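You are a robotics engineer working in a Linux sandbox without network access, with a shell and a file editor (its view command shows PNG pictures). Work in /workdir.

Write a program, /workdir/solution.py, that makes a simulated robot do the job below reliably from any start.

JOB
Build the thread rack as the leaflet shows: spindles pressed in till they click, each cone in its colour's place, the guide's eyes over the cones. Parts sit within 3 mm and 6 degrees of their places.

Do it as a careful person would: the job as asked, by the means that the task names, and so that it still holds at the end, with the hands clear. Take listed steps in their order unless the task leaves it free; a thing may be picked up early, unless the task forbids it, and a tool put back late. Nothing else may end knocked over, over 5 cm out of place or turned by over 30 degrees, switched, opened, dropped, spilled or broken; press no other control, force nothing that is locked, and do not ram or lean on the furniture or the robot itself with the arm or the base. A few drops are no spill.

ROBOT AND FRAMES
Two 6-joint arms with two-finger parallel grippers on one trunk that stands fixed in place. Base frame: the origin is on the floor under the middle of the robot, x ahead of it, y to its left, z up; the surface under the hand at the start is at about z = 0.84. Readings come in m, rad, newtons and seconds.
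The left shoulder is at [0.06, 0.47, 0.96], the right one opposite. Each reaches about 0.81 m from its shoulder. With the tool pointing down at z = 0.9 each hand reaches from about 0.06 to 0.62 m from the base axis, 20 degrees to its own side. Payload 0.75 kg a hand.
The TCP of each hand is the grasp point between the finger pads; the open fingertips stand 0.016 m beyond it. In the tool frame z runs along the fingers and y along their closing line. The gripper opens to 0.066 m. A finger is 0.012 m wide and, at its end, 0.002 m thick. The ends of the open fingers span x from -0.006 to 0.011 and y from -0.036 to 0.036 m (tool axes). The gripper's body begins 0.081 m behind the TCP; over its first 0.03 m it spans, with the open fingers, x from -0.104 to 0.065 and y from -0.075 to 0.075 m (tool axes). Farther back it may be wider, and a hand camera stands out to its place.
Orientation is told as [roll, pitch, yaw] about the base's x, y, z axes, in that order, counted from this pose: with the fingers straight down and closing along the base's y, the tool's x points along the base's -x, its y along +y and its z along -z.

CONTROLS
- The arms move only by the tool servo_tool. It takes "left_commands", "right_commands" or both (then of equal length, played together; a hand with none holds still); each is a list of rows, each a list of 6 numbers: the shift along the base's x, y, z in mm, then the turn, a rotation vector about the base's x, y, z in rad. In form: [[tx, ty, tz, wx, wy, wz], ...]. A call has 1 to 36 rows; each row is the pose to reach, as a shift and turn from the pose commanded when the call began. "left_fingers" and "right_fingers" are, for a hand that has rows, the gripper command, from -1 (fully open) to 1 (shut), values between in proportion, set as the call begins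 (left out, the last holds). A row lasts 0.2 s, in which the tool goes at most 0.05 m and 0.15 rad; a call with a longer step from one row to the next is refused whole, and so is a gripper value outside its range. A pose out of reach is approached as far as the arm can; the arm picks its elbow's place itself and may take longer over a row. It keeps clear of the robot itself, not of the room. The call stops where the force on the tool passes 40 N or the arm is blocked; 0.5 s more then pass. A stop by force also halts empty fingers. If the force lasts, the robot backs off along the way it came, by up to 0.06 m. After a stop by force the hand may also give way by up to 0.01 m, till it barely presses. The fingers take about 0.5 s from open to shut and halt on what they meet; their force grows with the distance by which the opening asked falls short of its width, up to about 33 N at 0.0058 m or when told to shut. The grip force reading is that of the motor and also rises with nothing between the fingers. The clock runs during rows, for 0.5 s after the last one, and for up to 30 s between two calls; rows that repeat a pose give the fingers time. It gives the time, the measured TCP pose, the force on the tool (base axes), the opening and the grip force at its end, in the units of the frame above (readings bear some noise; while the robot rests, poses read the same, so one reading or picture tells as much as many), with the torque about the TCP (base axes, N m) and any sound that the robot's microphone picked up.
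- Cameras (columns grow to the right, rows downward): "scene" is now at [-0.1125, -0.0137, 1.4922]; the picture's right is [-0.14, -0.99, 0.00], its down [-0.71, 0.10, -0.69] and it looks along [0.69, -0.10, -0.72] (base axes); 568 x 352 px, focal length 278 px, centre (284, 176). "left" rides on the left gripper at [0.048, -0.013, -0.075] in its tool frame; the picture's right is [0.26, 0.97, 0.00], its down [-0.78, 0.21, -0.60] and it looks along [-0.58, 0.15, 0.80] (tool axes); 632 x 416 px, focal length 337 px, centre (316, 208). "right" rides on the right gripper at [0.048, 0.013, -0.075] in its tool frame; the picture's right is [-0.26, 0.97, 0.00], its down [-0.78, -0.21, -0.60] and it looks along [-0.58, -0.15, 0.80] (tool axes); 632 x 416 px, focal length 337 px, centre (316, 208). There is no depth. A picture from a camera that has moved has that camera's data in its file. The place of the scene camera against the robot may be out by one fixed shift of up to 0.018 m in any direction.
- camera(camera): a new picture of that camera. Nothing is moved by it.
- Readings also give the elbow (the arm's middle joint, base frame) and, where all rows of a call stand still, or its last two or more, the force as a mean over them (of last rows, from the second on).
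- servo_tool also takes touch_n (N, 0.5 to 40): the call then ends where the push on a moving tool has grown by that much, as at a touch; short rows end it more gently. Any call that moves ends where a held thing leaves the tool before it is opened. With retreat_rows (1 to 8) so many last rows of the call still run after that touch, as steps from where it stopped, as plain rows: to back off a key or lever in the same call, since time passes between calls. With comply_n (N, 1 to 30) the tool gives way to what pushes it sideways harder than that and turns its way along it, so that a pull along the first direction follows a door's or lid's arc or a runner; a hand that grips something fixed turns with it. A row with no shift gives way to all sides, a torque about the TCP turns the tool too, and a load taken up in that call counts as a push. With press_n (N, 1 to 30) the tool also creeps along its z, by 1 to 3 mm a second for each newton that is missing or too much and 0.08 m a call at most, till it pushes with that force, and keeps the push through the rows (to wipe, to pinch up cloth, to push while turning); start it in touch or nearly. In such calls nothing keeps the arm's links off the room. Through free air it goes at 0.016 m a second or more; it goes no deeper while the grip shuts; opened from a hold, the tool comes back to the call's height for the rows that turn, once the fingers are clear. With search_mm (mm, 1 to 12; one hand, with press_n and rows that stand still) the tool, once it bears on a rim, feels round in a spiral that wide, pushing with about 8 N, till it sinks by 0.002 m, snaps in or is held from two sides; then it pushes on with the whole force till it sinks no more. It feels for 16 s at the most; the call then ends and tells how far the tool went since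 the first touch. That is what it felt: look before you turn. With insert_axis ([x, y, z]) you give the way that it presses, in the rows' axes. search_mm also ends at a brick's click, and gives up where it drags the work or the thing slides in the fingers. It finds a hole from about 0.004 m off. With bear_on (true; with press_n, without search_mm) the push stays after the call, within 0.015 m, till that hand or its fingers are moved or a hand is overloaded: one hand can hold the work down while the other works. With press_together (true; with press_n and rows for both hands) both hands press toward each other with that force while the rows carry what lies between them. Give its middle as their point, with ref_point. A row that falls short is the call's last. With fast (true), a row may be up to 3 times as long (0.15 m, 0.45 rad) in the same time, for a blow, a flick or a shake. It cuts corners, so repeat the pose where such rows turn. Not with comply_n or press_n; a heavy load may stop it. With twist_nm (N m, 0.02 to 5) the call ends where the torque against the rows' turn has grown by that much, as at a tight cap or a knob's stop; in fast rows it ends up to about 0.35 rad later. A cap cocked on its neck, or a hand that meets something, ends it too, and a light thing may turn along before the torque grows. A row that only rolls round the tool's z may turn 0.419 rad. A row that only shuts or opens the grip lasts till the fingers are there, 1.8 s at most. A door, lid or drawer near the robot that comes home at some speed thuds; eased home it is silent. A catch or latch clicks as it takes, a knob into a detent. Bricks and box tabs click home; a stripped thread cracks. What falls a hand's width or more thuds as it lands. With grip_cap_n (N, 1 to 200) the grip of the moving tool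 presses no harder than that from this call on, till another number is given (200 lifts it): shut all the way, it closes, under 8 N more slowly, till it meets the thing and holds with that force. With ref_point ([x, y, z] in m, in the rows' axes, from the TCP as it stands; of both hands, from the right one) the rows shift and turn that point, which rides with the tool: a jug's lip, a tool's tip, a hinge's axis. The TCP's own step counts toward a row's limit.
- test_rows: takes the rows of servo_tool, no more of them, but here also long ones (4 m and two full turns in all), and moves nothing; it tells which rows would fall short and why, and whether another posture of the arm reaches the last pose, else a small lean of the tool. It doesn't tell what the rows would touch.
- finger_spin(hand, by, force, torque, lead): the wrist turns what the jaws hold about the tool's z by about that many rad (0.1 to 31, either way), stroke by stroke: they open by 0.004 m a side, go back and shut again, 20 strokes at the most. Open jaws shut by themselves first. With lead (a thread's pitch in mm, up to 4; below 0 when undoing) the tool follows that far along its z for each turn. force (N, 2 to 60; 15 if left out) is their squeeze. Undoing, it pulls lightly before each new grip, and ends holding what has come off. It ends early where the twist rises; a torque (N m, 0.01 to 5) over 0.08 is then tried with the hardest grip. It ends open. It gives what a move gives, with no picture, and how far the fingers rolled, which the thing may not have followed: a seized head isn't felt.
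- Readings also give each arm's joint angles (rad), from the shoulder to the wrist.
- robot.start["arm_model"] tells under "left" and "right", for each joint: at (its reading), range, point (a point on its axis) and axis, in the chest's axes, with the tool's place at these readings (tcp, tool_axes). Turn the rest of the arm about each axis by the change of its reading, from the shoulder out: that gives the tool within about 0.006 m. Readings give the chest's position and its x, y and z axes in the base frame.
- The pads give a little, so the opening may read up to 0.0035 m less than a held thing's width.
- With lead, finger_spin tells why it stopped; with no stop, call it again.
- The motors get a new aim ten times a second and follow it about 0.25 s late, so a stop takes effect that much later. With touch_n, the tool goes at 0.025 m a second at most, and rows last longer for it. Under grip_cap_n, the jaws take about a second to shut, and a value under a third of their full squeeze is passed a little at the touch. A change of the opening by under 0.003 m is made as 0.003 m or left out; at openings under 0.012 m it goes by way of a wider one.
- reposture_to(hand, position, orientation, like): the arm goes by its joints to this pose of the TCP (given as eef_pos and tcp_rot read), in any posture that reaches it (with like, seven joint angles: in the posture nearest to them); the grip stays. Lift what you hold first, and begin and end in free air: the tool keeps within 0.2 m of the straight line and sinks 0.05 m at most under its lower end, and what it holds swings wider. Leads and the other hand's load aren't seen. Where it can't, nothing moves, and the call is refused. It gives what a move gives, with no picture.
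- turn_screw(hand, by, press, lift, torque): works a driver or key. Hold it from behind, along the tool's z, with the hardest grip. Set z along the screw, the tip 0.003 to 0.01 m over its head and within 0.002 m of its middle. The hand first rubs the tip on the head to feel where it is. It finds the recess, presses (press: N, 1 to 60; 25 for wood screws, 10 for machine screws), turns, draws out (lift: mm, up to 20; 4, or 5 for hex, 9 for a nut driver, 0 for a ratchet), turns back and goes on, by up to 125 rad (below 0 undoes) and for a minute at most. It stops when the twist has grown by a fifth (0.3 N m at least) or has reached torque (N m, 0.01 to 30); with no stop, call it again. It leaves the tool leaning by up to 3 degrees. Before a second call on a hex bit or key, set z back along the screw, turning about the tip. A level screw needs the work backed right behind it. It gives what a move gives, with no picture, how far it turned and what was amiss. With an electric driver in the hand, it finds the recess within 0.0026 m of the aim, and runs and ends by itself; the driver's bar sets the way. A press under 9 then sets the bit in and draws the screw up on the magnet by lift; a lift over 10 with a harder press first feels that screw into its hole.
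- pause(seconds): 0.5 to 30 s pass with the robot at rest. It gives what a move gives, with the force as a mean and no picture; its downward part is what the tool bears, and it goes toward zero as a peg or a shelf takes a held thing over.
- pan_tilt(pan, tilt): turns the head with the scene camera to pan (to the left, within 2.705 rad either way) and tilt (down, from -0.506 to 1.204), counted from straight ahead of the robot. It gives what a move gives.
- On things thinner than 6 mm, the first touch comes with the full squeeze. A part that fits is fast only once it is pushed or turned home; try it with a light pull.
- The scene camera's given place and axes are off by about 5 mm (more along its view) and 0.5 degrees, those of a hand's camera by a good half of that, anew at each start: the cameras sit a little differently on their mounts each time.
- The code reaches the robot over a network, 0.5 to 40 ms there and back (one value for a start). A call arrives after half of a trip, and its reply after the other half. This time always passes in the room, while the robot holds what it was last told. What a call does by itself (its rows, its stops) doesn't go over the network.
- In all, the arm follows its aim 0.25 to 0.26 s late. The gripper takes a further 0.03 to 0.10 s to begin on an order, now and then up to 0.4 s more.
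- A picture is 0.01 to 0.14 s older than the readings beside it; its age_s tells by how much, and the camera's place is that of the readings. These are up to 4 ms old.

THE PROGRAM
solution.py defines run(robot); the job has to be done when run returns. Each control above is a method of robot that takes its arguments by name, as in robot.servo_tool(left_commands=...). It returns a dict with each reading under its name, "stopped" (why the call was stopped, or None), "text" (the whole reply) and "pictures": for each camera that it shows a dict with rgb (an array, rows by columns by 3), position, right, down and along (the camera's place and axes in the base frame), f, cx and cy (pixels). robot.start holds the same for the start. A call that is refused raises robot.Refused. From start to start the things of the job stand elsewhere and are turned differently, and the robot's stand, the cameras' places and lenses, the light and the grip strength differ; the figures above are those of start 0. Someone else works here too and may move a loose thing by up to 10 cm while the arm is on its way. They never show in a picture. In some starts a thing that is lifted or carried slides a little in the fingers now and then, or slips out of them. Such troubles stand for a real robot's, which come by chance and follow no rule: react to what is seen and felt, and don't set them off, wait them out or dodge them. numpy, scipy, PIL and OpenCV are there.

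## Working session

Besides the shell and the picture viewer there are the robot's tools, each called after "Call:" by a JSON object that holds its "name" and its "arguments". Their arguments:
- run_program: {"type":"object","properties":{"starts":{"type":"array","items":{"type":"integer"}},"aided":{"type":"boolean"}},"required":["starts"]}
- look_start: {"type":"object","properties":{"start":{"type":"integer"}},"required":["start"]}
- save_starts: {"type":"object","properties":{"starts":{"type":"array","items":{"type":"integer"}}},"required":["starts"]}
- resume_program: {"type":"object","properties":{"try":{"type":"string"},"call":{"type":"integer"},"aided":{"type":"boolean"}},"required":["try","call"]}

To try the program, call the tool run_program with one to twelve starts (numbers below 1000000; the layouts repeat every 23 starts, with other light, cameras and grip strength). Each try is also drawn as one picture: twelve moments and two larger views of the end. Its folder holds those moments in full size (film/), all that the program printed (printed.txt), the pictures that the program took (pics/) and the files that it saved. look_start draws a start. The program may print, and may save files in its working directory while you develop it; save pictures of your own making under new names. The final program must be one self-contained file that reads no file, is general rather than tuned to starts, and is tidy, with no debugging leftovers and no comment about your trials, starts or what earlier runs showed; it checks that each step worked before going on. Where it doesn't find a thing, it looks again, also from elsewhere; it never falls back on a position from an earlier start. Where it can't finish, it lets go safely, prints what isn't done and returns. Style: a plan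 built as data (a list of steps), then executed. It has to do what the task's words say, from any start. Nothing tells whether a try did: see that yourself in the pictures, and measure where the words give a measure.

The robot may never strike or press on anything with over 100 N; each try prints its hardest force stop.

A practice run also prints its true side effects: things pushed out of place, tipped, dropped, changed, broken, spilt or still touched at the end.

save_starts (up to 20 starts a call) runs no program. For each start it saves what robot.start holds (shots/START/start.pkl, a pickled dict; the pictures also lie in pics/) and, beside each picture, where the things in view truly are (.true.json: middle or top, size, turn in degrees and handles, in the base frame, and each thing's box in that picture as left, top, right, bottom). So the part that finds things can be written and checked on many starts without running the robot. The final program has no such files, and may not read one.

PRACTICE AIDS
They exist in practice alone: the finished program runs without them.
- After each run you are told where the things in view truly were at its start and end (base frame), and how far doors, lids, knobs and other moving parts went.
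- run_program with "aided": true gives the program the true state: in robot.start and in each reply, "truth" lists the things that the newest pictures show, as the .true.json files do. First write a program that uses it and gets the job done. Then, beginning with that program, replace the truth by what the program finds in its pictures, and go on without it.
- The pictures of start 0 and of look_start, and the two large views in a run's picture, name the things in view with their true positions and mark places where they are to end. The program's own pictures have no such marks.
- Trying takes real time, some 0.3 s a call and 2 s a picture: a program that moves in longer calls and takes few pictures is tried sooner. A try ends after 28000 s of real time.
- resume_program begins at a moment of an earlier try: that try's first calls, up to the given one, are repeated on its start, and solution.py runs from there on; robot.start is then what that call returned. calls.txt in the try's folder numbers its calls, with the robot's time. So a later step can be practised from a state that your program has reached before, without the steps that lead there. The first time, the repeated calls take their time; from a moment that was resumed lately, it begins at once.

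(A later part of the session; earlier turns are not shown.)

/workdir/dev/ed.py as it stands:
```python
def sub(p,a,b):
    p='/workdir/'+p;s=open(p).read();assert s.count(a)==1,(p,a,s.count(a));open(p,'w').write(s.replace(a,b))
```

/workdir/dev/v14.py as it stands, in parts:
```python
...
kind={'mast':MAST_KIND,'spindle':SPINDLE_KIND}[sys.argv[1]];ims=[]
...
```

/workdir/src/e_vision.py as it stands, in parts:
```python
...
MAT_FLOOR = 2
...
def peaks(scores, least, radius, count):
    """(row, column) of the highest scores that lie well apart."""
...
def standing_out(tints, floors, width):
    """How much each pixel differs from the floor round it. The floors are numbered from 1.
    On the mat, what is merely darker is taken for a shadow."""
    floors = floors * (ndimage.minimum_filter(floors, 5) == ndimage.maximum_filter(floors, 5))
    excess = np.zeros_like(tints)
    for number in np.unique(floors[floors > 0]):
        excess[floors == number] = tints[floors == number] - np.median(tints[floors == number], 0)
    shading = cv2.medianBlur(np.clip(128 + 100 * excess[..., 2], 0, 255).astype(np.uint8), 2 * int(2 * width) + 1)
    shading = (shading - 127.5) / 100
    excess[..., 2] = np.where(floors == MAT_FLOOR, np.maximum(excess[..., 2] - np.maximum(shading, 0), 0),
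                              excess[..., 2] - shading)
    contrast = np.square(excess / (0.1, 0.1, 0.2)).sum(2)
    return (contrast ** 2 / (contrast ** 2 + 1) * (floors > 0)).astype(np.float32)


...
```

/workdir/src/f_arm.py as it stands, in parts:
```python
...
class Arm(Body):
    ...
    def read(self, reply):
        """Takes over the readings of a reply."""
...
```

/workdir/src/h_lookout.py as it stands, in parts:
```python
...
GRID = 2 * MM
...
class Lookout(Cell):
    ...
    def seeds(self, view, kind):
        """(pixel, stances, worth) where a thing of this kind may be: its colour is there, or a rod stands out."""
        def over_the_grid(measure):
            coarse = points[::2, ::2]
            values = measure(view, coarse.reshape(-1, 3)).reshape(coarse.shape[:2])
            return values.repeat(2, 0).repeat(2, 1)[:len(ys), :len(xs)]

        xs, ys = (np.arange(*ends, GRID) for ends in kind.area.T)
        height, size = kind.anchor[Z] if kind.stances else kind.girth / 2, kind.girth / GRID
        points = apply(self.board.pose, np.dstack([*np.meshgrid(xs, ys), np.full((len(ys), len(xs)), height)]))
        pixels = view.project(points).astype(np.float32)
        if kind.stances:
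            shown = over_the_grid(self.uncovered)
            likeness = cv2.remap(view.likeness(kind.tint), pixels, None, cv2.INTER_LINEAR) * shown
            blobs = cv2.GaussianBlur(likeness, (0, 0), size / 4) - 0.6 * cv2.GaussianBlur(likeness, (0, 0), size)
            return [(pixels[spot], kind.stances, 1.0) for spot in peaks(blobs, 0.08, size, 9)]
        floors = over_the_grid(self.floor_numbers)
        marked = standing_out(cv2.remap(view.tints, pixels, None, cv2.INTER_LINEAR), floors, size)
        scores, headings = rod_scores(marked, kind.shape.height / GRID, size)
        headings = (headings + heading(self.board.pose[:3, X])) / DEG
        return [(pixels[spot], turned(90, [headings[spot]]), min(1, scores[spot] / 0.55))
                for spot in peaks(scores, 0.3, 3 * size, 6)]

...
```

```bash
cd /workdir/dev && sed -i 's/j.unhidden(v,np.array(\[x\[.centre.\]\])+UP\*.006).all()/(j.floor_numbers(v,np.array([x["centre"]])+np.array([[0,0,0],[.03,0,0],[-.03,0,0],[0,.03,0],[0,-.03,0]]))>0).mean()>.5/' v13.py && export OMP_NUM_THREADS=1 OPENBLAS_NUM_THREADS=1; (timeout 560 python3 v13.py /tmp/ra.pkl 033_start75:314,690,4 030_start43:713,800,3 > /tmp/ra.txt 2>&1 & timeout 560 python3 v13.py /tmp/rb.pkl 031_start43:317,726,4 029_start29:23,143,2 033_start68:130,160,2 > /tmp/rb.txt 2>&1; wait); cut -c1-100 /tmp/ra.txt /tmp/rb.txt | uniq -w 42 | head -120
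```

```text
033_start75 314 left mast false 0.61 [323.  29. 874.] nov 0.71 0.71
033_start75 314 left mast false 0.54 [322.  36. 873.] nov 0.57 0.53
033_start75 314 left mast TRUE  0.43 [321.  33. 865.] nov 0.71 0.60
033_start75 314 left mast TRUE  0.35 [321.  33. 865.] nov 0.71 0.60
033_start75 611 right mast false 0.64 [290.  43. 846.] nov 1.00 1.00
033_start75 611 right mast false 0.62 [298.  32. 854.] nov 1.00 1.00
033_start75 611 right mast false 0.58 [304.  41. 860.] nov 1.00 1.00
033_start75 611 right mast false 0.56 [295.  44. 851.] nov 1.00 1.00
033_start75 611 right mast false 0.52 [306.  26. 861.] nov 1.00 1.00
033_start75 611 right mast MISSED
033_start75 611 right spindle false 0.36 [344.  49. 856.] nov 0.66 0.56
033_start75 611 right spindle false 0.35 [344.   1. 856.] nov 0.77 0.76
033_start75 625 scene mast false 0.52 [311.  29. 857.] nov 0.67 0.57
033_start75 625 scene mast false 0.45 [ 612. -437.  858.] nov 0.80 0.73
033_start75 625 scene mast false 0.44 [ 608. -375.  858.] nov 0.75 0.60
033_start75 625 scene mast MISSED
033_start75 625 scene spindle false 0.70 [ 597. -397.  856.] nov 0.66 0.64
033_start75 625 scene spindle false 0.65 [ 594. -288.  856.] nov 0.60 0.44
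033_start75 625 scene spindle false 0.47 [ 611. -421.  857.] nov 0.76 0.74
033_start75 625 scene spindle false 0.39 [320.  81. 856.] nov 0.85 0.81
033_start75 643 right spindle false 0.47 [ 282. -114.  845.] nov 1.00 1.00
033_start75 643 right spindle false 0.40 [ 299. -120.  863.] nov 1.00 1.00
033_start75 643 right spindle false 0.38 [ 291. -115.  855.] nov 1.00 1.00
033_start75 676 scene mast false 0.48 [ 601. -414.  857.] nov 0.70 0.61
033_start75 676 scene mast false 0.47 [325.   7. 857.] nov 0.57 0.53
033_start75 676 scene mast false 0.45 [ 609. -405.  857.] nov 0.74 0.64
033_start75 676 scene mast MISSED
033_start75 676 scene spindle false 0.66 [ 595. -383.  856.] nov 0.62 0.58
033_start75 676 scene spindle false 0.46 [314.   3. 856.] nov 0.70 0.65
033_start75 676 scene spindle false 0.43 [312. -42. 856.] nov 0.51 0.44
033_start75 688 scene mast false 0.52 [300.   9. 853.] nov 0.80 0.75
033_start75 688 scene mast false 0.50 [ 601. -374.  857.] nov 0.64 0.55
033_start75 688 scene mast false 0.44 [ 601. -415.  857.] nov 0.70 0.60
033_start75 688 scene mast false 0.38 [ 606. -347.  857.] nov 0.64 0.53
033_start75 688 scene mast MISSED
033_start75 688 scene spindle false 0.65 [ 596. -402.  856.] nov 0.68 0.64
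033_start75 688 scene spindle false 0.62 [ 596. -398.  856.] nov 0.62 0.55
033_start75 688 scene spindle false 0.44 [ 660. -318.  845.] nov 0.87 0.81
030_start43 713 left mast false 0.41 [368. 106. 857.] nov 1.00 1.00
030_start43 713 left mast false 0.35 [368. 106. 857.] nov 1.00 1.00
030_start43 713 left spindle false 0.61 [399. 105. 878.] nov 1.00 1.00
030_start43 713 left spindle false 0.54 [425. 104. 880.] nov 1.00 1.00
030_start43 713 left spindle false 0.52 [403. 104. 880.] nov 1.00 1.00
030_start43 713 left spindle false 0.36 [429. 106. 856.] nov 1.00 1.00
030_start43 721 left mast TRUE  0.54 [463. 105. 857.] nov 1.00 1.00
030_start43 721 left mast TRUE  0.48 [463. 105. 857.] nov 1.00 1.00
030_start43 721 left spindle false 0.57 [485. 104. 879.] nov 1.00 1.00
030_start43 721 left spindle false 0.56 [487. 104. 878.] nov 1.00 1.00
030_start43 729 scene mast TRUE  0.86 [474. 105. 857.] nov 0.85 0.85
030_start43 729 scene mast false 0.61 [435. 106. 857.] nov 0.92 0.96
030_start43 729 scene mast false 0.43 [ 650. -327.  857.] nov 0.67 0.53
030_start43 729 scene spindle false 0.66 [ 655. -349.  857.] nov 0.58 0.52
030_start43 729 scene spindle false 0.56 [583.  79. 874.] nov 0.79 0.75
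030_start43 729 scene spindle false 0.51 [425. 101. 856.] nov 0.90 0.90
030_start43 729 scene spindle false 0.47 [ 648. -269.  856.] nov 0.62 0.54
030_start43 729 scene spindle false 0.41 [434. 102. 856.] nov 0.97 0.97
030_start43 736 left mast false 0.53 [459. 105. 857.] nov 1.00 1.00
030_start43 736 left mast false 0.46 [459. 105. 857.] nov 1.00 1.00
030_start43 736 left mast MISSED
030_start43 736 left spindle false 0.39 [507. 117. 856.] nov 1.00 1.00
030_start43 744 scene mast TRUE  0.88 [473. 105. 857.] nov 0.84 0.84
030_start43 744 scene mast false 0.61 [435. 106. 857.] nov 0.93 0.97
030_start43 744 scene mast false 0.58 [ 650. -296.  857.] nov 0.71 0.67
030_start43 744 scene mast false 0.37 [ 660. -346.  859.] nov 0.73 0.58
030_start43 744 scene spindle false 0.65 [ 655. -349.  857.] nov 0.58 0.52
030_start43 744 scene spindle false 0.64 [559.  84. 874.] nov 0.33 0.45
030_start43 744 scene spindle false 0.56 [424. 102. 856.] nov 0.90 0.94
030_start43 744 scene spindle false 0.50 [ 648. -246.  856.] nov 0.63 0.61
030_start43 744 scene spindle false 0.40 [452. 102. 856.] nov 0.90 0.93
030_start43 751 left mast false 0.49 [458. 105. 857.] nov 1.00 1.00
030_start43 751 left mast false 0.43 [458. 105. 857.] nov 1.00 1.00
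030_start43 751 left mast MISSED
030_start43 751 left spindle false 0.59 [482. 104. 879.] nov 1.00 1.00
030_start43 751 left spindle false 0.57 [483. 104. 878.] nov 1.00 1.00
030_start43 759 left mast MISSED
030_start43 759 left spindle false 0.55 [479. 104. 874.] nov 1.00 1.00
030_start43 759 left spindle false 0.54 [479. 104. 874.] nov 1.00 1.00
030_start43 767 scene mast TRUE  0.89 [473. 105. 857.] nov 0.84 0.84
030_start43 767 scene mast false 0.60 [427. 105. 857.] nov 0.94 0.98
030_start43 767 scene mast false 0.56 [ 650. -297.  857.] nov 0.70 0.65
030_start43 767 scene mast false 0.37 [ 659. -353.  859.] nov 0.74 0.58
030_start43 767 scene spindle false 0.61 [ 642. -347.  856.] nov 0.64 0.53
030_start43 767 scene spindle false 0.59 [516. 103. 856.] nov 0.71 0.65
030_start43 767 scene spindle false 0.51 [425. 101. 856.] nov 0.88 0.88
030_start43 767 scene spindle false 0.49 [ 642. -242.  856.] nov 0.60 0.44
030_start43 767 scene spindle false 0.48 [481. 102. 856.] nov 0.90 0.92
030_start43 774 left mast MISSED
030_start43 774 left spindle false 0.58 [483. 104. 879.] nov 1.00 1.00
030_start43 774 left spindle false 0.54 [485. 104. 878.] nov 1.00 1.00
030_start43 782 scene mast TRUE  0.89 [473. 105. 857.] nov 0.86 0.85
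030_start43 782 scene mast false 0.63 [435. 106. 857.] nov 0.92 0.96
030_start43 782 scene mast false 0.51 [ 654. -299.  857.] nov 0.73 0.64
030_start43 782 scene mast false 0.35 [ 660. -348.  858.] nov 0.76 0.60
030_start43 782 scene spindle false 0.63 [561.  84. 875.] nov 0.78 0.89
030_start43 782 scene spindle false 0.54 [446. 107. 856.] nov 0.83 0.93
030_start43 782 scene spindle false 0.52 [425. 101. 856.] nov 0.89 0.87
030_start43 782 scene spindle false 0.48 [ 642. -238.  856.] nov 0.60 0.43
030_start43 782 scene spindle false 0.43 [ 649. -325.  856.] nov 0.70 0.68
030_start43 789 left mast MISSED
030_start43 789 left spindle false 0.58 [481. 104. 879.] nov 1.00 1.00
030_start43 789 left spindle false 0.57 [483. 104. 878.] nov 1.00 1.00
030_start43 797 scene mast TRUE  0.90 [473. 105. 857.] nov 0.86 0.85
030_start43 797 scene mast false 0.72 [ 649. -296.  857.] nov 0.73 0.66
030_start43 797 scene mast false 0.63 [435. 106. 857.] nov 0.92 0.97
030_start43 797 scene mast false 0.37 [ 660. -350.  859.] nov 0.75 0.60
030_start43 797 scene spindle false 0.65 [537.  97. 857.] nov 0.56 0.45
030_start43 797 scene spindle false 0.57 [425. 102. 856.] nov 0.90 0.95
030_start43 797 scene spindle false 0.50 [ 642. -240.  856.] nov 0.59 0.44
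030_start43 797 scene spindle false 0.40 [427. 100. 856.] nov 1.00 1.00
031_start43 317 left mast false 0.44 [484.  26. 857.] nov 1.00 1.00
031_start43 317 left mast false 0.38 [484.  26. 857.] nov 1.00 1.00
031_start43 317 left mast MISSED
031_start43 338 left mast TRUE  0.62 [484.  -3. 863.] nov 1.00 1.00
031_start43 338 left mast TRUE  0.57 [485.  -3. 861.] nov 1.00 1.00
031_start43 338 left mast TRUE  0.44 [487.   4. 867.] nov 1.00 1.00
031_start43 338 left spindle false 0.44 [468.   8. 856.] nov 0.80 0.71
031_start43 355 right mast false 0.53 [472. -54. 870.] nov 0.63 0.57
031_start43 355 right mast false 0.52 [475. -58. 877.] nov 0.63 0.57
031_start43 355 right mast false 0.51 [475. -48. 875.] nov 0.64 0.60
031_start43 355 right mast false 0.42 [475. -58. 877.] nov 0.63 0.57
```

```bash
cd /workdir/dev; export OMP_NUM_THREADS=1 OPENBLAS_NUM_THREADS=1; python3 v14.py spindle 033_start75:625,676 030_start43:797,729 031_start43:355 033_start75:611 033_start68:139 2>&1 | tail -12; grep -E "029_start29|start68" /tmp/rb.txt | cut -c1-100 | head -50
```

```text
033_start75 625 scene 1.3s [('0.83', 162, -304), ('0.55', 162, -266), ('0.53', 160, -172), ('0.43', -128, 124), ('0.43', -128, 162)]
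033_start75 676 scene 1.3s [('0.64', 160, -328), ('0.63', 160, -280), ('0.53', 162, -234), ('0.43', -128, 124), ('0.43', -128, 162)]
030_start43 797 scene 1.3s [('0.64', -26, 144), ('0.63', -86, 144), ('0.58', 26, 144), ('0.38', 162, -214), ('0.37', 162, -252)]
030_start43 729 scene 1.4s [('0.64', -26, 144), ('0.61', -86, 144), ('0.58', 26, 144), ('0.51', 160, -196), ('0.48', 162, -302)]
031_start43 355 right 1.3s [('0.35', 16, 116), ('0.29', 66, 108), ('0.28', 30, -34)]
033_start75 611 right 1.2s [('0.85', -132, 154), ('0.53', -130, 114), ('0.35', 38, -40), ('0.32', 170, 116), ('0.27', -134, 78)]
033_start68 139 left 1.3s [('0.23', 30, 166)]
029_start29 23 left spindle false 0.57 [370. -13. 874.] nov 1.00 1.00
029_start29 23 left spindle false 0.50 [372. -14. 876.] nov 1.00 1.00
029_start29 23 left spindle false 0.49 [368. -27. 865.] nov 1.00 1.00
029_start29 23 left spindle TRUE  0.48 [363. -35. 856.] nov 1.00 1.00
029_start29 23 left spindle false 0.43 [404. -52. 856.] nov 1.00 1.00
029_start29 23 left spindle false 0.39 [368. -27. 865.] nov 1.00 1.00
029_start29 34 left spindle TRUE  0.61 [357. -27. 862.] nov 1.00 1.00
029_start29 34 left spindle TRUE  0.50 [358. -28. 856.] nov 1.00 1.00
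029_start29 34 left spindle false 0.50 [368. -21. 868.] nov 1.00 1.00
029_start29 34 left spindle false 0.44 [372. -17. 874.] nov 1.00 1.00
029_start29 34 left spindle TRUE  0.44 [356. -28. 855.] nov 1.00 1.00
029_start29 34 left spindle false 0.41 [402. -50. 856.] nov 1.00 1.00
029_start29 46 left spindle false 0.44 [601. 110. 856.] nov 0.61 0.23
029_start29 68 left mast false 0.52 [657. -53. 846.] nov 1.00 1.00
029_start29 68 left mast false 0.44 [654. -37. 852.] nov 1.00 1.00
029_start29 68 left mast false 0.41 [646. -29. 864.] nov 1.00 1.00
029_start29 68 left mast false 0.39 [651. -35. 860.] nov 1.00 1.00
029_start29 68 left spindle TRUE  0.67 [360. -24. 856.] nov 1.00 1.00
029_start29 68 left spindle TRUE  0.57 [360. -24. 856.] nov 1.00 1.00
029_start29 68 left spindle false 0.56 [373.   3. 878.] nov 1.00 1.00
029_start29 68 left spindle false 0.55 [381.  -2. 878.] nov 1.00 1.00
029_start29 68 left spindle false 0.51 [368. -11. 866.] nov 1.00 1.00
029_start29 68 left spindle false 0.44 [361. -13. 856.] nov 1.00 1.00
029_start29 68 left spindle false 0.43 [411. -40. 856.] nov 1.00 1.00
029_start29 68 left spindle false 0.40 [366.  -4. 862.] nov 0.99 0.98
029_start29 68 left spindle false 0.40 [371.   9. 871.] nov 0.99 1.00
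029_start29 79 left spindle TRUE  0.78 [519. -89. 874.] nov 0.95 0.96
029_start29 79 left spindle TRUE  0.71 [519. -91. 872.] nov 0.99 0.98
029_start29 79 left spindle TRUE  0.58 [368. -31. 856.] nov 0.82 0.84
029_start29 79 left spindle false 0.50 [377. -12. 873.] nov 0.79 0.78
029_start29 79 left spindle false 0.49 [374. -19. 867.] nov 0.77 0.74
029_start29 79 left spindle false 0.38 [ 518. -111.  874.] nov 0.82 0.87
029_start29 104 left spindle false 0.72 [370. 152. 856.] nov 1.00 1.00
029_start29 104 left spindle false 0.72 [368. 156. 859.] nov 0.92 0.94
029_start29 104 left spindle false 0.63 [365. 155. 862.] nov 1.00 1.00
029_start29 104 left spindle false 0.53 [365. 155. 862.] nov 1.00 1.00
029_start29 125 right spindle false 0.46 [ 292. -296.  866.] nov 1.00 1.00
029_start29 125 right spindle false 0.46 [ 290. -297.  863.] nov 1.00 1.00
029_start29 125 right spindle false 0.45 [ 290. -297.  863.] nov 1.00 1.00
029_start29 125 right spindle false 0.43 [ 287. -298.  857.] nov 1.00 1.00
029_start29 125 right spindle MISSED
029_start29 129 left mast false 0.55 [368. 160. 874.] nov 0.93 0.93
029_start29 129 left mast MISSED
029_start29 129 left spindle TRUE  0.54 [445. 338. 845.] nov 1.00 1.00
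029_start29 129 left spindle TRUE  0.43 [444. 334. 855.] nov 1.00 1.00
029_start29 129 left spindle false 0.37 [370. 167. 856.] nov 1.00 1.00
029_start29 133 right spindle TRUE  0.50 [ 518. -100.  874.] nov 1.00 1.00
029_start29 133 right spindle TRUE  0.45 [509. -98. 875.] nov 1.00 1.00
029_start29 133 right spindle TRUE  0.40 [ 518. -104.  874.] nov 1.00 1.00
029_start29 137 left mast TRUE  0.42 [378. 217. 871.] nov 0.87 0.89
```

View /workdir/v/a.png

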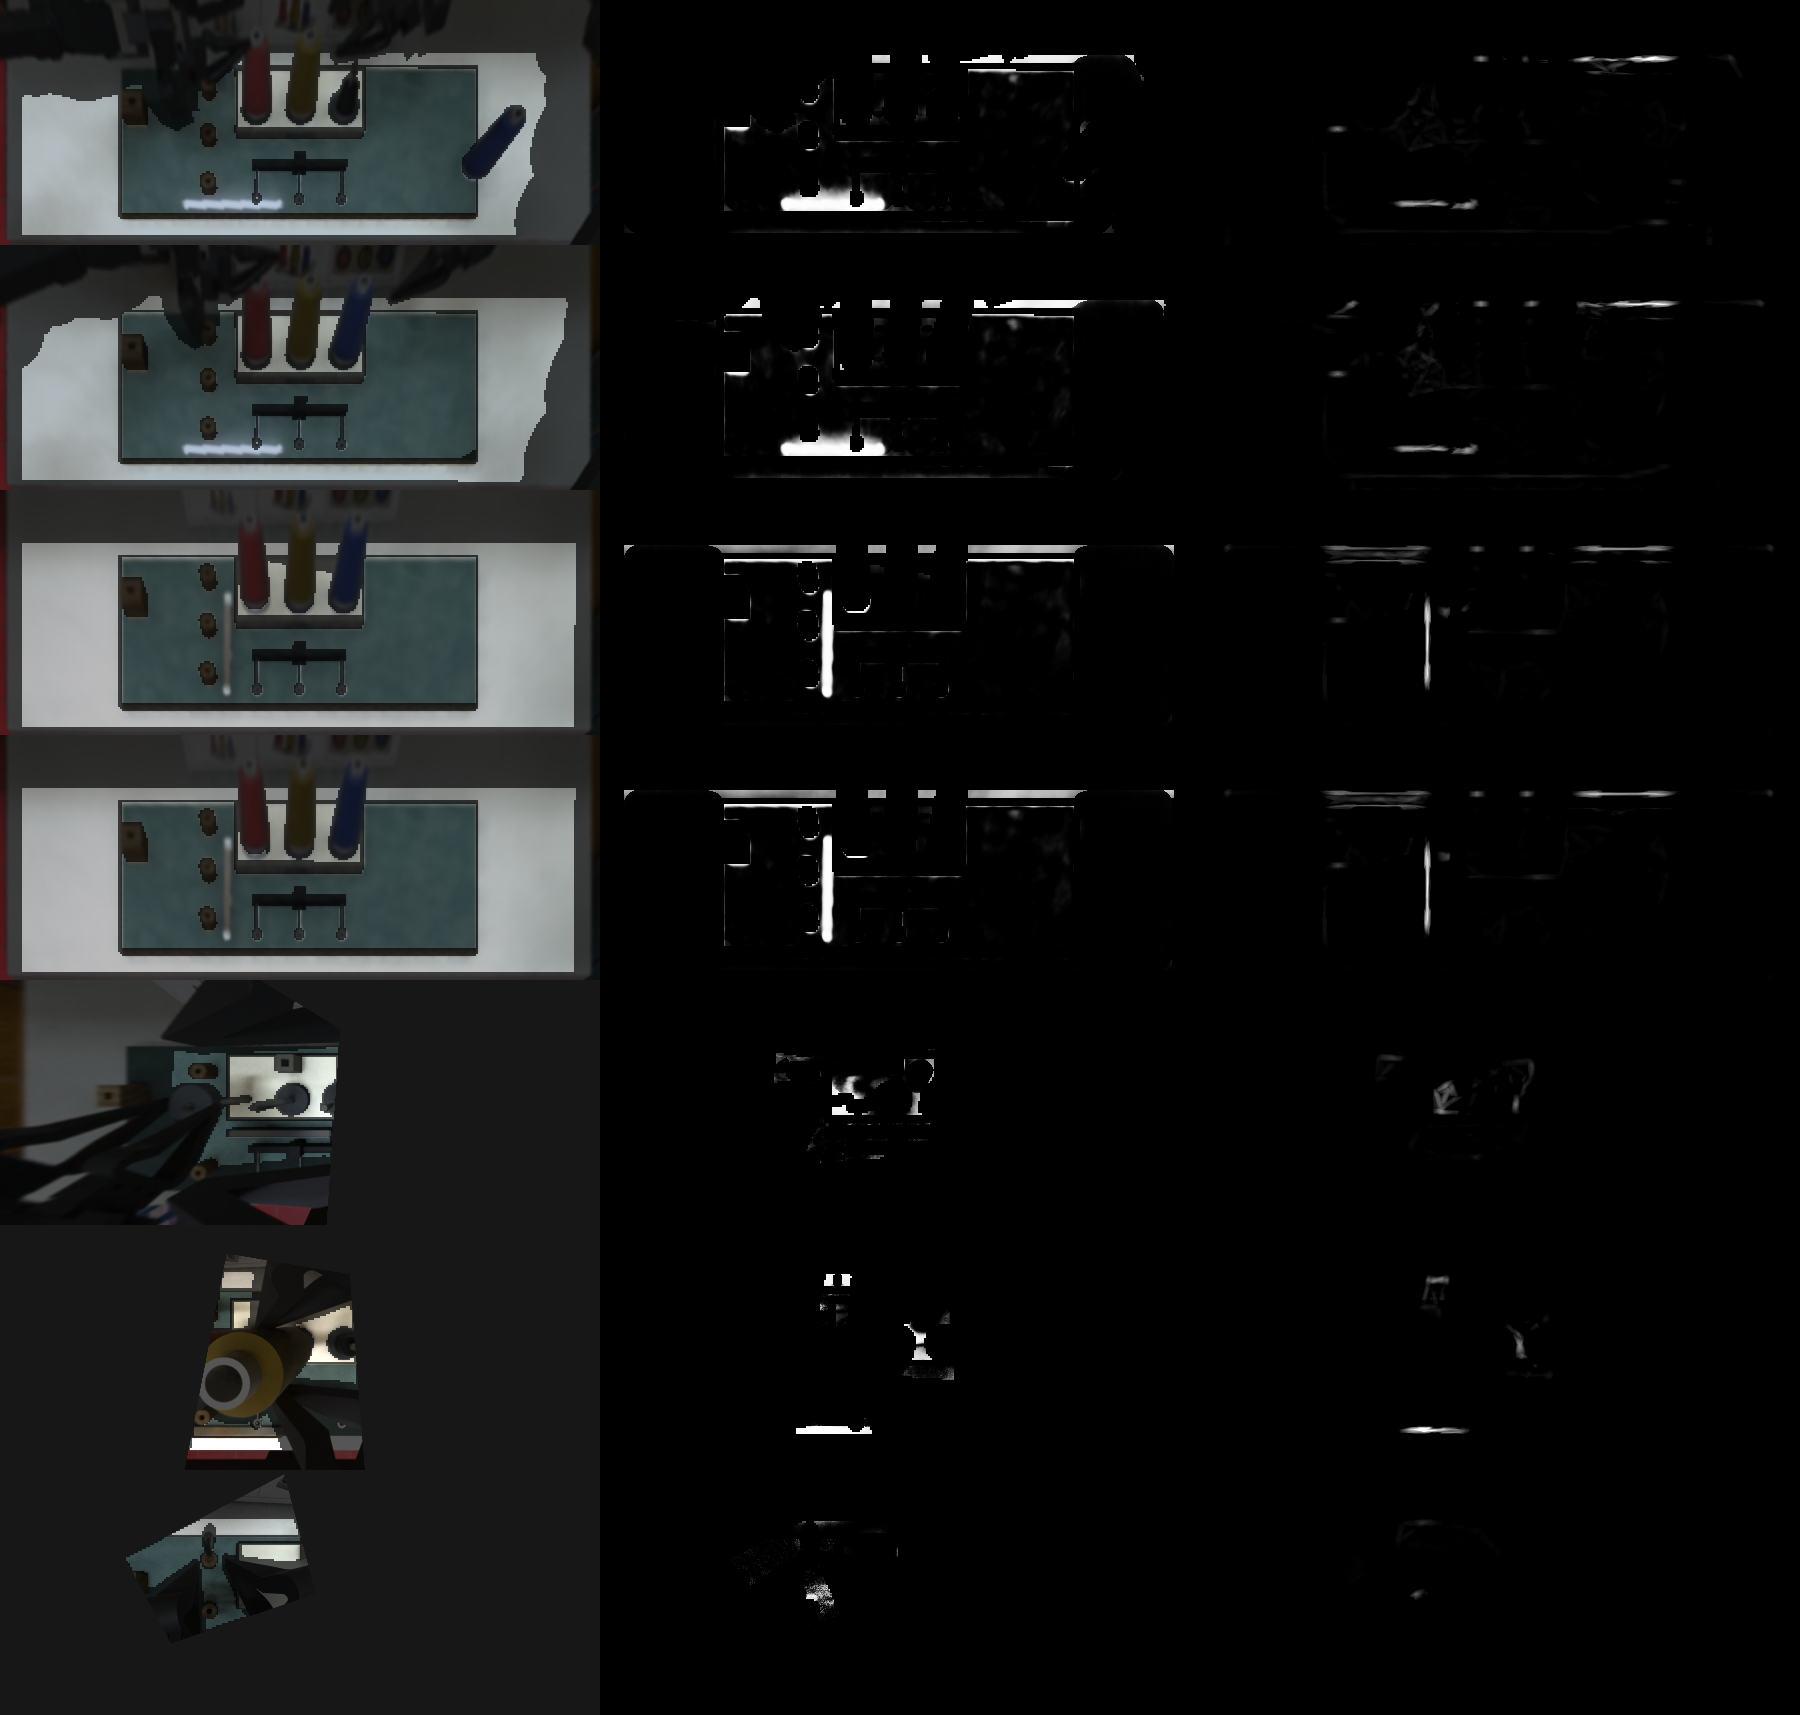

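```bash
cd /workdir && python3 - <<'E'
exec(open('dev/ed.py').read())
p='/workdir/src/e_vision.py';s=open(p).read()
old=s[s.index('    shading = cv2.medianBlur('):s.index('    contrast = np.square(excess')]
new='''    filled = excess[tuple(ndimage.distance_transform_edt(floors == 0, return_distances=False, return_indices=True))]
    shading = cv2.medianBlur(np.clip(128 + 100 * filled, 0, 255).astype(np.uint8), 2 * int(2.5 * width) + 1)
    brighter = np.maximum(np.minimum(excess, excess - (shading - 127.5) / 100)[..., 2], 0)
    excess = np.where(floors[..., None] == MAT_FLOOR, np.dstack([excess[..., :2], brighter]),
                      excess - (shading - 127.5) / 100)
'''
new='''    filled = excess[tuple(ndimage.distance_transform_edt(floors == 0, return_distances=False, return_indices=True))]
    shading = cv2.medianBlur(np.clip(128 + 100 * filled, 0, 255).astype(np.uint8), 2 * int(2.5 * width) + 1)
    local = excess - (shading - 127.5) / 100
    excess[..., 2] = np.minimum(excess, local)[..., 2].clip(0)
    excess[floors != MAT_FLOOR] = local[floors != MAT_FLOOR]
'''
open(p,'w').write(s.replace(old,new))
sub('src/h_lookout.py','peaks(scores, 0.3, 3 * size, 6)','peaks(scores, 0.3, 0.4 * kind.shape.height / GRID, 4)')
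E
cd dev; export OMP_NUM_THREADS=1 OPENBLAS_NUM_THREADS=1; python3 v14.py spindle 033_start75:625,676 030_start43:797,729  029_start29:79,129,133 2>&1 | tail -12; grep -v "step [lr] z" ../runs/030_start43/detail.txt | awk '/#705/ {c++} c>=1' | cut -c1-200 | head -24; cd ..; python3 - <<'E'
import cv2,numpy as np
ims=[cv2.resize(cv2.imread('/workdir/runs/030_start43/o%04d.jpg'%n),(900,590),interpolation=cv2.INTER_AREA) for n in (713,721,736,751)]
cv2.imwrite('/workdir/v/b.png',np.vstack([np.hstack(ims[:2]),np.hstack(ims[2:])]))
E
```

```text
033_start75 625 scene 1.4s [('0.45', -128, 164), ('0.43', -128, 126), ('0.42', -130, 64), ('0.37', 140, -180), ('0.33', 20, 324)]
033_start75 676 scene 1.4s [('0.45', -128, 164), ('0.43', -128, 126), ('0.41', -130, 64), ('0.29', 138, 312), ('0.29', 20, 324)]
030_start43 797 scene 1.4s [('0.64', -26, 144), ('0.63', -86, 144), ('0.58', 26, 144), ('0.38', 138, -302), ('0.36', 138, 176)]
030_start43 729 scene 1.4s [('0.64', -26, 144), ('0.61', -86, 144), ('0.58', 26, 144), ('0.37', 138, 176), ('0.36', 138, 214)]
029_start29 79 left 1.3s [('0.75', 58, -26), ('0.67', -108, 54), ('0.33', 56, -62), ('0.28', 60, 10)]
029_start29 129 left 1.3s [('0.67', -10, 420), ('0.59', -92, 270), ('0.45', -84, 306), ('0.39', -74, 358), ('0.29', -60, 392)]
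029_start29 133 right 1.3s [('0.56', 62, 0), ('0.45', -162, -152), ('0.28', 34, 48), ('0.19', 56, -42)]
#705 look left 1.2s gui73/86[-1 2 0] mas87/181[-2 2 -1] fin93/65 fin53/70 
#713 look left 6.1s boa94/32 bas79/71[-1 2 0] red94/75[-2 1 0] pad76/14[-1 2 -8] gui77/139[-1 2 0] mas50/223[5 2 27] fin96/78 fin82/78 
  > set_down #713 55.7s 
  > plan_legs #713 2.4s mast L70/105(1.2)+R80/170(1.6)
#715 look left 5.7s bas78/167[-1 2 0] red94/22[-2 1 0] yel72/22[-2 2 0] pad93/58[-2 2 1] pad83/29[-1 2 -8] mas39/145[6 1 26] fin97/78 fin72/78 LOST: mast
  > grasp #716 19.5s False mast w 34.1 F 0
#719 look head 2.5s boa97/177 bas84/133 red87/105[-2 1 0] yel85/95[-2 2 0] blu85/89[-2 1 0] pad85/33[-2 2 1] pad82/34[-2 2 1] pad93/18[-1 2 -8] gui90/153[-1 2 0] mas74/112[1 -4 27] 
  > search #719 11.8s 
  > plan_legs #719 1.8s mast L70/105(1.1)+R80/170(1.6)
#721 look left 5.1s bas76/173[-1 2 0] red94/72[-2 1 0] yel83/26[-2 2 0] pad90/67[-2 2 1] pad92/27[-1 2 -8] mas33/147[1 -1 27] fin96/78 fin84/78 LOST: mast
  > grasp #722 16.7s False mast w 34.1 F 0
#724 look head 2.2s boa97/177 bas84/132 red87/105[-2 1 0] yel85/93[-2 2 0] blu85/90[-2 1 0] pad85/34[-2 2 1] pad82/34[-2 2 1] pad93/18[-1 2 -8] gui91/153[-1 2 0] mas73/110[1 -4 27] 
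  > search #724 7.6s 
  > plan_legs #724 2.0s mast L70/105(1.1)+R80/170(1.6)
#726 look left 5.4s bas76/118[-1 2 0] red94/75[-2 2 0] yel86/23[-2 2 0] pad91/63[-2 2 1] pad80/26[-1 2 -8] mas23/146[1 -4 27] fin96/78 fin83/78 LOST: mast
  > grasp #727 17.5s False mast w 34.1 F 0
#729 look head 1.6s boa97/178 bas84/132 red87/105[-2 2 0] yel85/94[-2 2 0] blu85/90[-2 1 0] pad85/34[-2 2 1] pad82/34[-2 2 1] pad93/18[-1 2 -8] gui90/153[-1 2 0] mas72/111[1 -4 27] 
  > search #729 6.9s 
  > plan_legs #729 2.1s mast L70/105(1.1)+R80/170(1.6)
#731 look left 6.0s bas75/124[-1 2 0] red95/79[-2 2 0] yel85/27[-2 2 0] pad90/66[-2 2 1] pad87/29[-1 2 -8] mas24/146[1 -4 27] fin96/78 fin86/78 LOST: mast
  > grasp #732 21.0s False mast w 34.1 F 0
#734 look head 1.4s boa97/178 bas84/132 red87/106[-2 2 0] yel85/94[-2 2 0] blu85/90[-2 1 0] pad86/34[-2 2 1] pad82/34[-2 2 1] pad94/18[-1 2 -8] gui91/153[-2 2 0] mas72/113[1 -4 26] 
  > search #734 7.4s 
  > plan_legs #734 1.9s mast L70/105(1.1)+R80/170(1.6)
```

View /workdir/v/b.png

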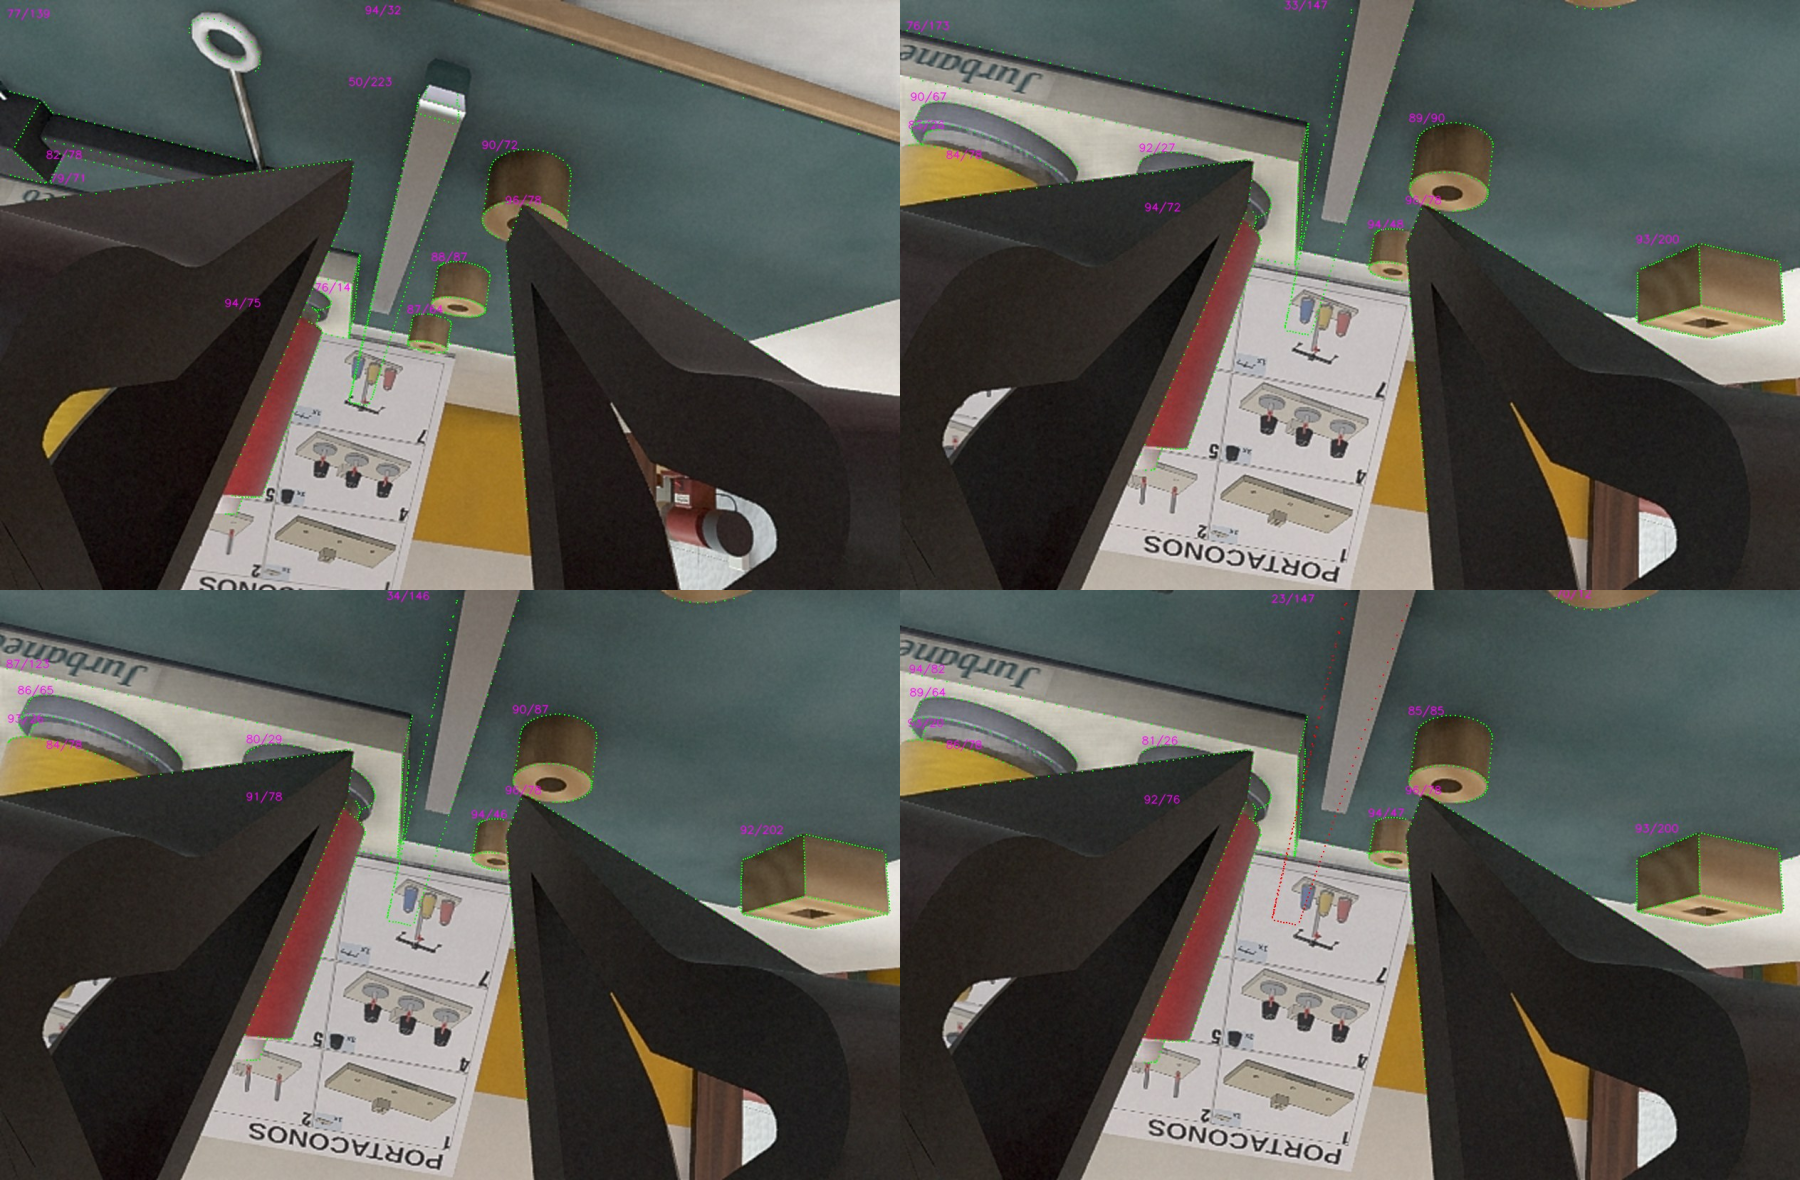

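```bash
cd /workdir && wc -l src/*.py && cat src/l_job.py
```

```text
   115 src/a_geo.py
   177 src/b_solids.py
   150 src/c_kit.py
    76 src/d_belief.py
   353 src/e_vision.py
   195 src/f_arm.py
   170 src/g_cell.py
   414 src/h_lookout.py
   118 src/i_kinds.py
   206 src/j_planner.py
   303 src/k_handler.py
   133 src/l_job.py
  2410 total
# ---------------------------------------------------------------------------
# The job
# ---------------------------------------------------------------------------
HEAD_TURNS = [(-0.1, 0.9), (-0.1, 0.8), (0.1, 1.0), (-0.3, 0.9), (0.3, 0.85)]
TRIES = 6
SURVEY_SPOTS = [((0, 250), 0.2), ((-50, 420), 0.1), ((30, 60), 0.5)]


@dataclasses.dataclass(frozen=True)
class Step:
    part: str
    place: str


KIT = ([("base", BASE_KIND, 1)] + [(colour + " cone", kind, 1) for colour, kind in CONE_KINDS.items()]
       + [("pad", PAD_KIND, 3), ("holder", HOLDER_KIND, 3), ("spindle", SPINDLE_KIND, 3),
          ("guide", GUIDE_KIND, 1), ("mast", MAST_KIND, 1)])
PLAN = ([Step("spindle", place) for place in ("right", "middle", "left")]
        + [Step("pad", place) for place in ("right", "middle", "left")]
        + [Step("holder", place) for place in ("left", "middle", "right")]
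        + [Step("red cone", "left"), Step("yellow cone", "middle"), Step("blue cone", "right"),
           Step("mast", "socket"), Step("guide", "socket")])


def at(x, y, z=0):
    return pose(np.array([x, y, z]) * MM)


class Job(Handler):
    """The kit, and how far the plan has got."""

    def __init__(self, robot):
        super().__init__(robot)
        for name, kind, count in KIT:
            for _ in range(count):
                self.add(name, kind)
        self.stands = [self.add("stand", Kind(shape)) for shape in (STAND, STAND, STAND, MAST_BLOCK)]
        (self.base,), (self.mast,), self.done = self.named("base"), self.named("mast"), {}

    def named(self, name):
        return [thing for thing in self.things if thing.name == name]

    def map_table(self, view):
        """Locates the stands on the board, with the parts in them, and then all the loose parts."""
        standing = self.named("spindle") + [self.mast]
        for stand, part, place in zip(self.stands, standing, STAND_PLACES + [MAST_BLOCK_PLACE]):
            stand.put(self.board.pose @ at(*place), doubts(0.1, 0.1), self.board)
            part.put(stand.pose, doubts(0.2, 0.5), stand)
            part.depth = stand.shape.height
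        self.study(view, self.located, [self.board])
        self.furniture[1:] = [(TABLE_TOP, self.board.pose), (LEAFLET, self.board.pose)]
        self.balance(view)
        self.seek(view)

    def survey(self):
        """Finds all parts with the head, and then looks at them with both hands, which also calibrates these."""
        for arm in self.arms:
            arm.reset_aim()
            arm.follow(joint_path(arm, [arm.q, arm.q + [0, -0.25, 0, 0, 0, 0]]))
            self.park(arm)
        for pan, tilt in HEAD_TURNS:
            self.turn_head(pan, tilt)
            view = self.snapshot(None)
            if self.find_board(view):
                break
        else:
            raise Trouble("the kit's board is not in sight")
        self.map_table(view)
        for arm in self.arms:
            for (x, y), steepness in SURVEY_SPOTS:
                self.inspect(arm, apply(self.board.pose, np.array([x, y * arm.side, 20]) * MM), steepness)
        for thing in self.things:
            if thing.kind.stances:
                self.make_sure_of(thing)

    def seat(self, step):
        """Where the part of a step belongs."""
        if step.part == "spindle":
            return Seat(self.base, at(*HOLE_PLACES[step.place], 3), 15 * MM, 1 * MM, tuple(range(8, 37, 3)), True)
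        if step.part == "mast":
            return Seat(self.base, at(*SOCKET_PLACE, 18), 26 * MM, 1.2 * MM, (6, 10))
        if step.part == "guide":
            return Seat(self.mast, at(0, 0, 180.5), 19.5 * MM, 1.5 * MM, (6,), tips=True)
        height = 15 if step.part == "pad" else 24
        return Seat(self.done[Step("spindle", step.place)], at(0, 0, height), (90 - height) * MM,
                    (3 if "cone" in step.part else 1.5) * MM)

    def carry_out(self, step):
        """Mounts one part, trying anew after a mishap."""
        seat = self.seat(step)
        things = [thing for thing in self.named(step.part) if not thing.mounted]
        self.failures = {arm: [] for arm in self.arms}
        self.board.loosen(NUDGED_DOUBT / 4)
        for tries_left in range(TRIES)[::-1]:
            try:
                self.look()
                for thing in things:
                    if not thing.known:
                        self.make_sure_of(thing)
                home = [thing for thing in things if self.is_seated(thing, seat)]
                thing = home[0] if home else self.mount(things, seat)
                if seat.tips:
                    self.straighten(thing, seat)
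                self.done[step], thing.mounted = thing, True
                return
            except Trouble as trouble:
                print(f"{step.part}, {step.place}: {trouble}")
                self.recover([seat] + [Seat(stand, pose(), stand.shape.height, 0) for stand in self.stands])
                if not tries_left:
                    raise

    def finish(self):
        """Sets down what the hands still hold, and takes them away from the work."""
        for arm in self.arms:
            with contextlib.suppress(Trouble, self.robot.Refused):
                if arm.held:
                    self.put_aside(arm.held)
        for arm in self.arms * 2:
            with contextlib.suppress(Trouble, self.robot.Refused):
                self.park(arm)


def run(robot):
    job = Job(robot)
    try:
        job.survey()
        for step in PLAN:
            job.carry_out(step)
    except (Trouble, robot.Refused) as trouble:
        print(f"Giving up: {trouble}")
    job.finish()
    undone = [f"{step.part} ({step.place})" for step in PLAN if step not in job.done]
    print("Not done: " + ", ".join(undone) if undone else "The thread rack is built.")
```

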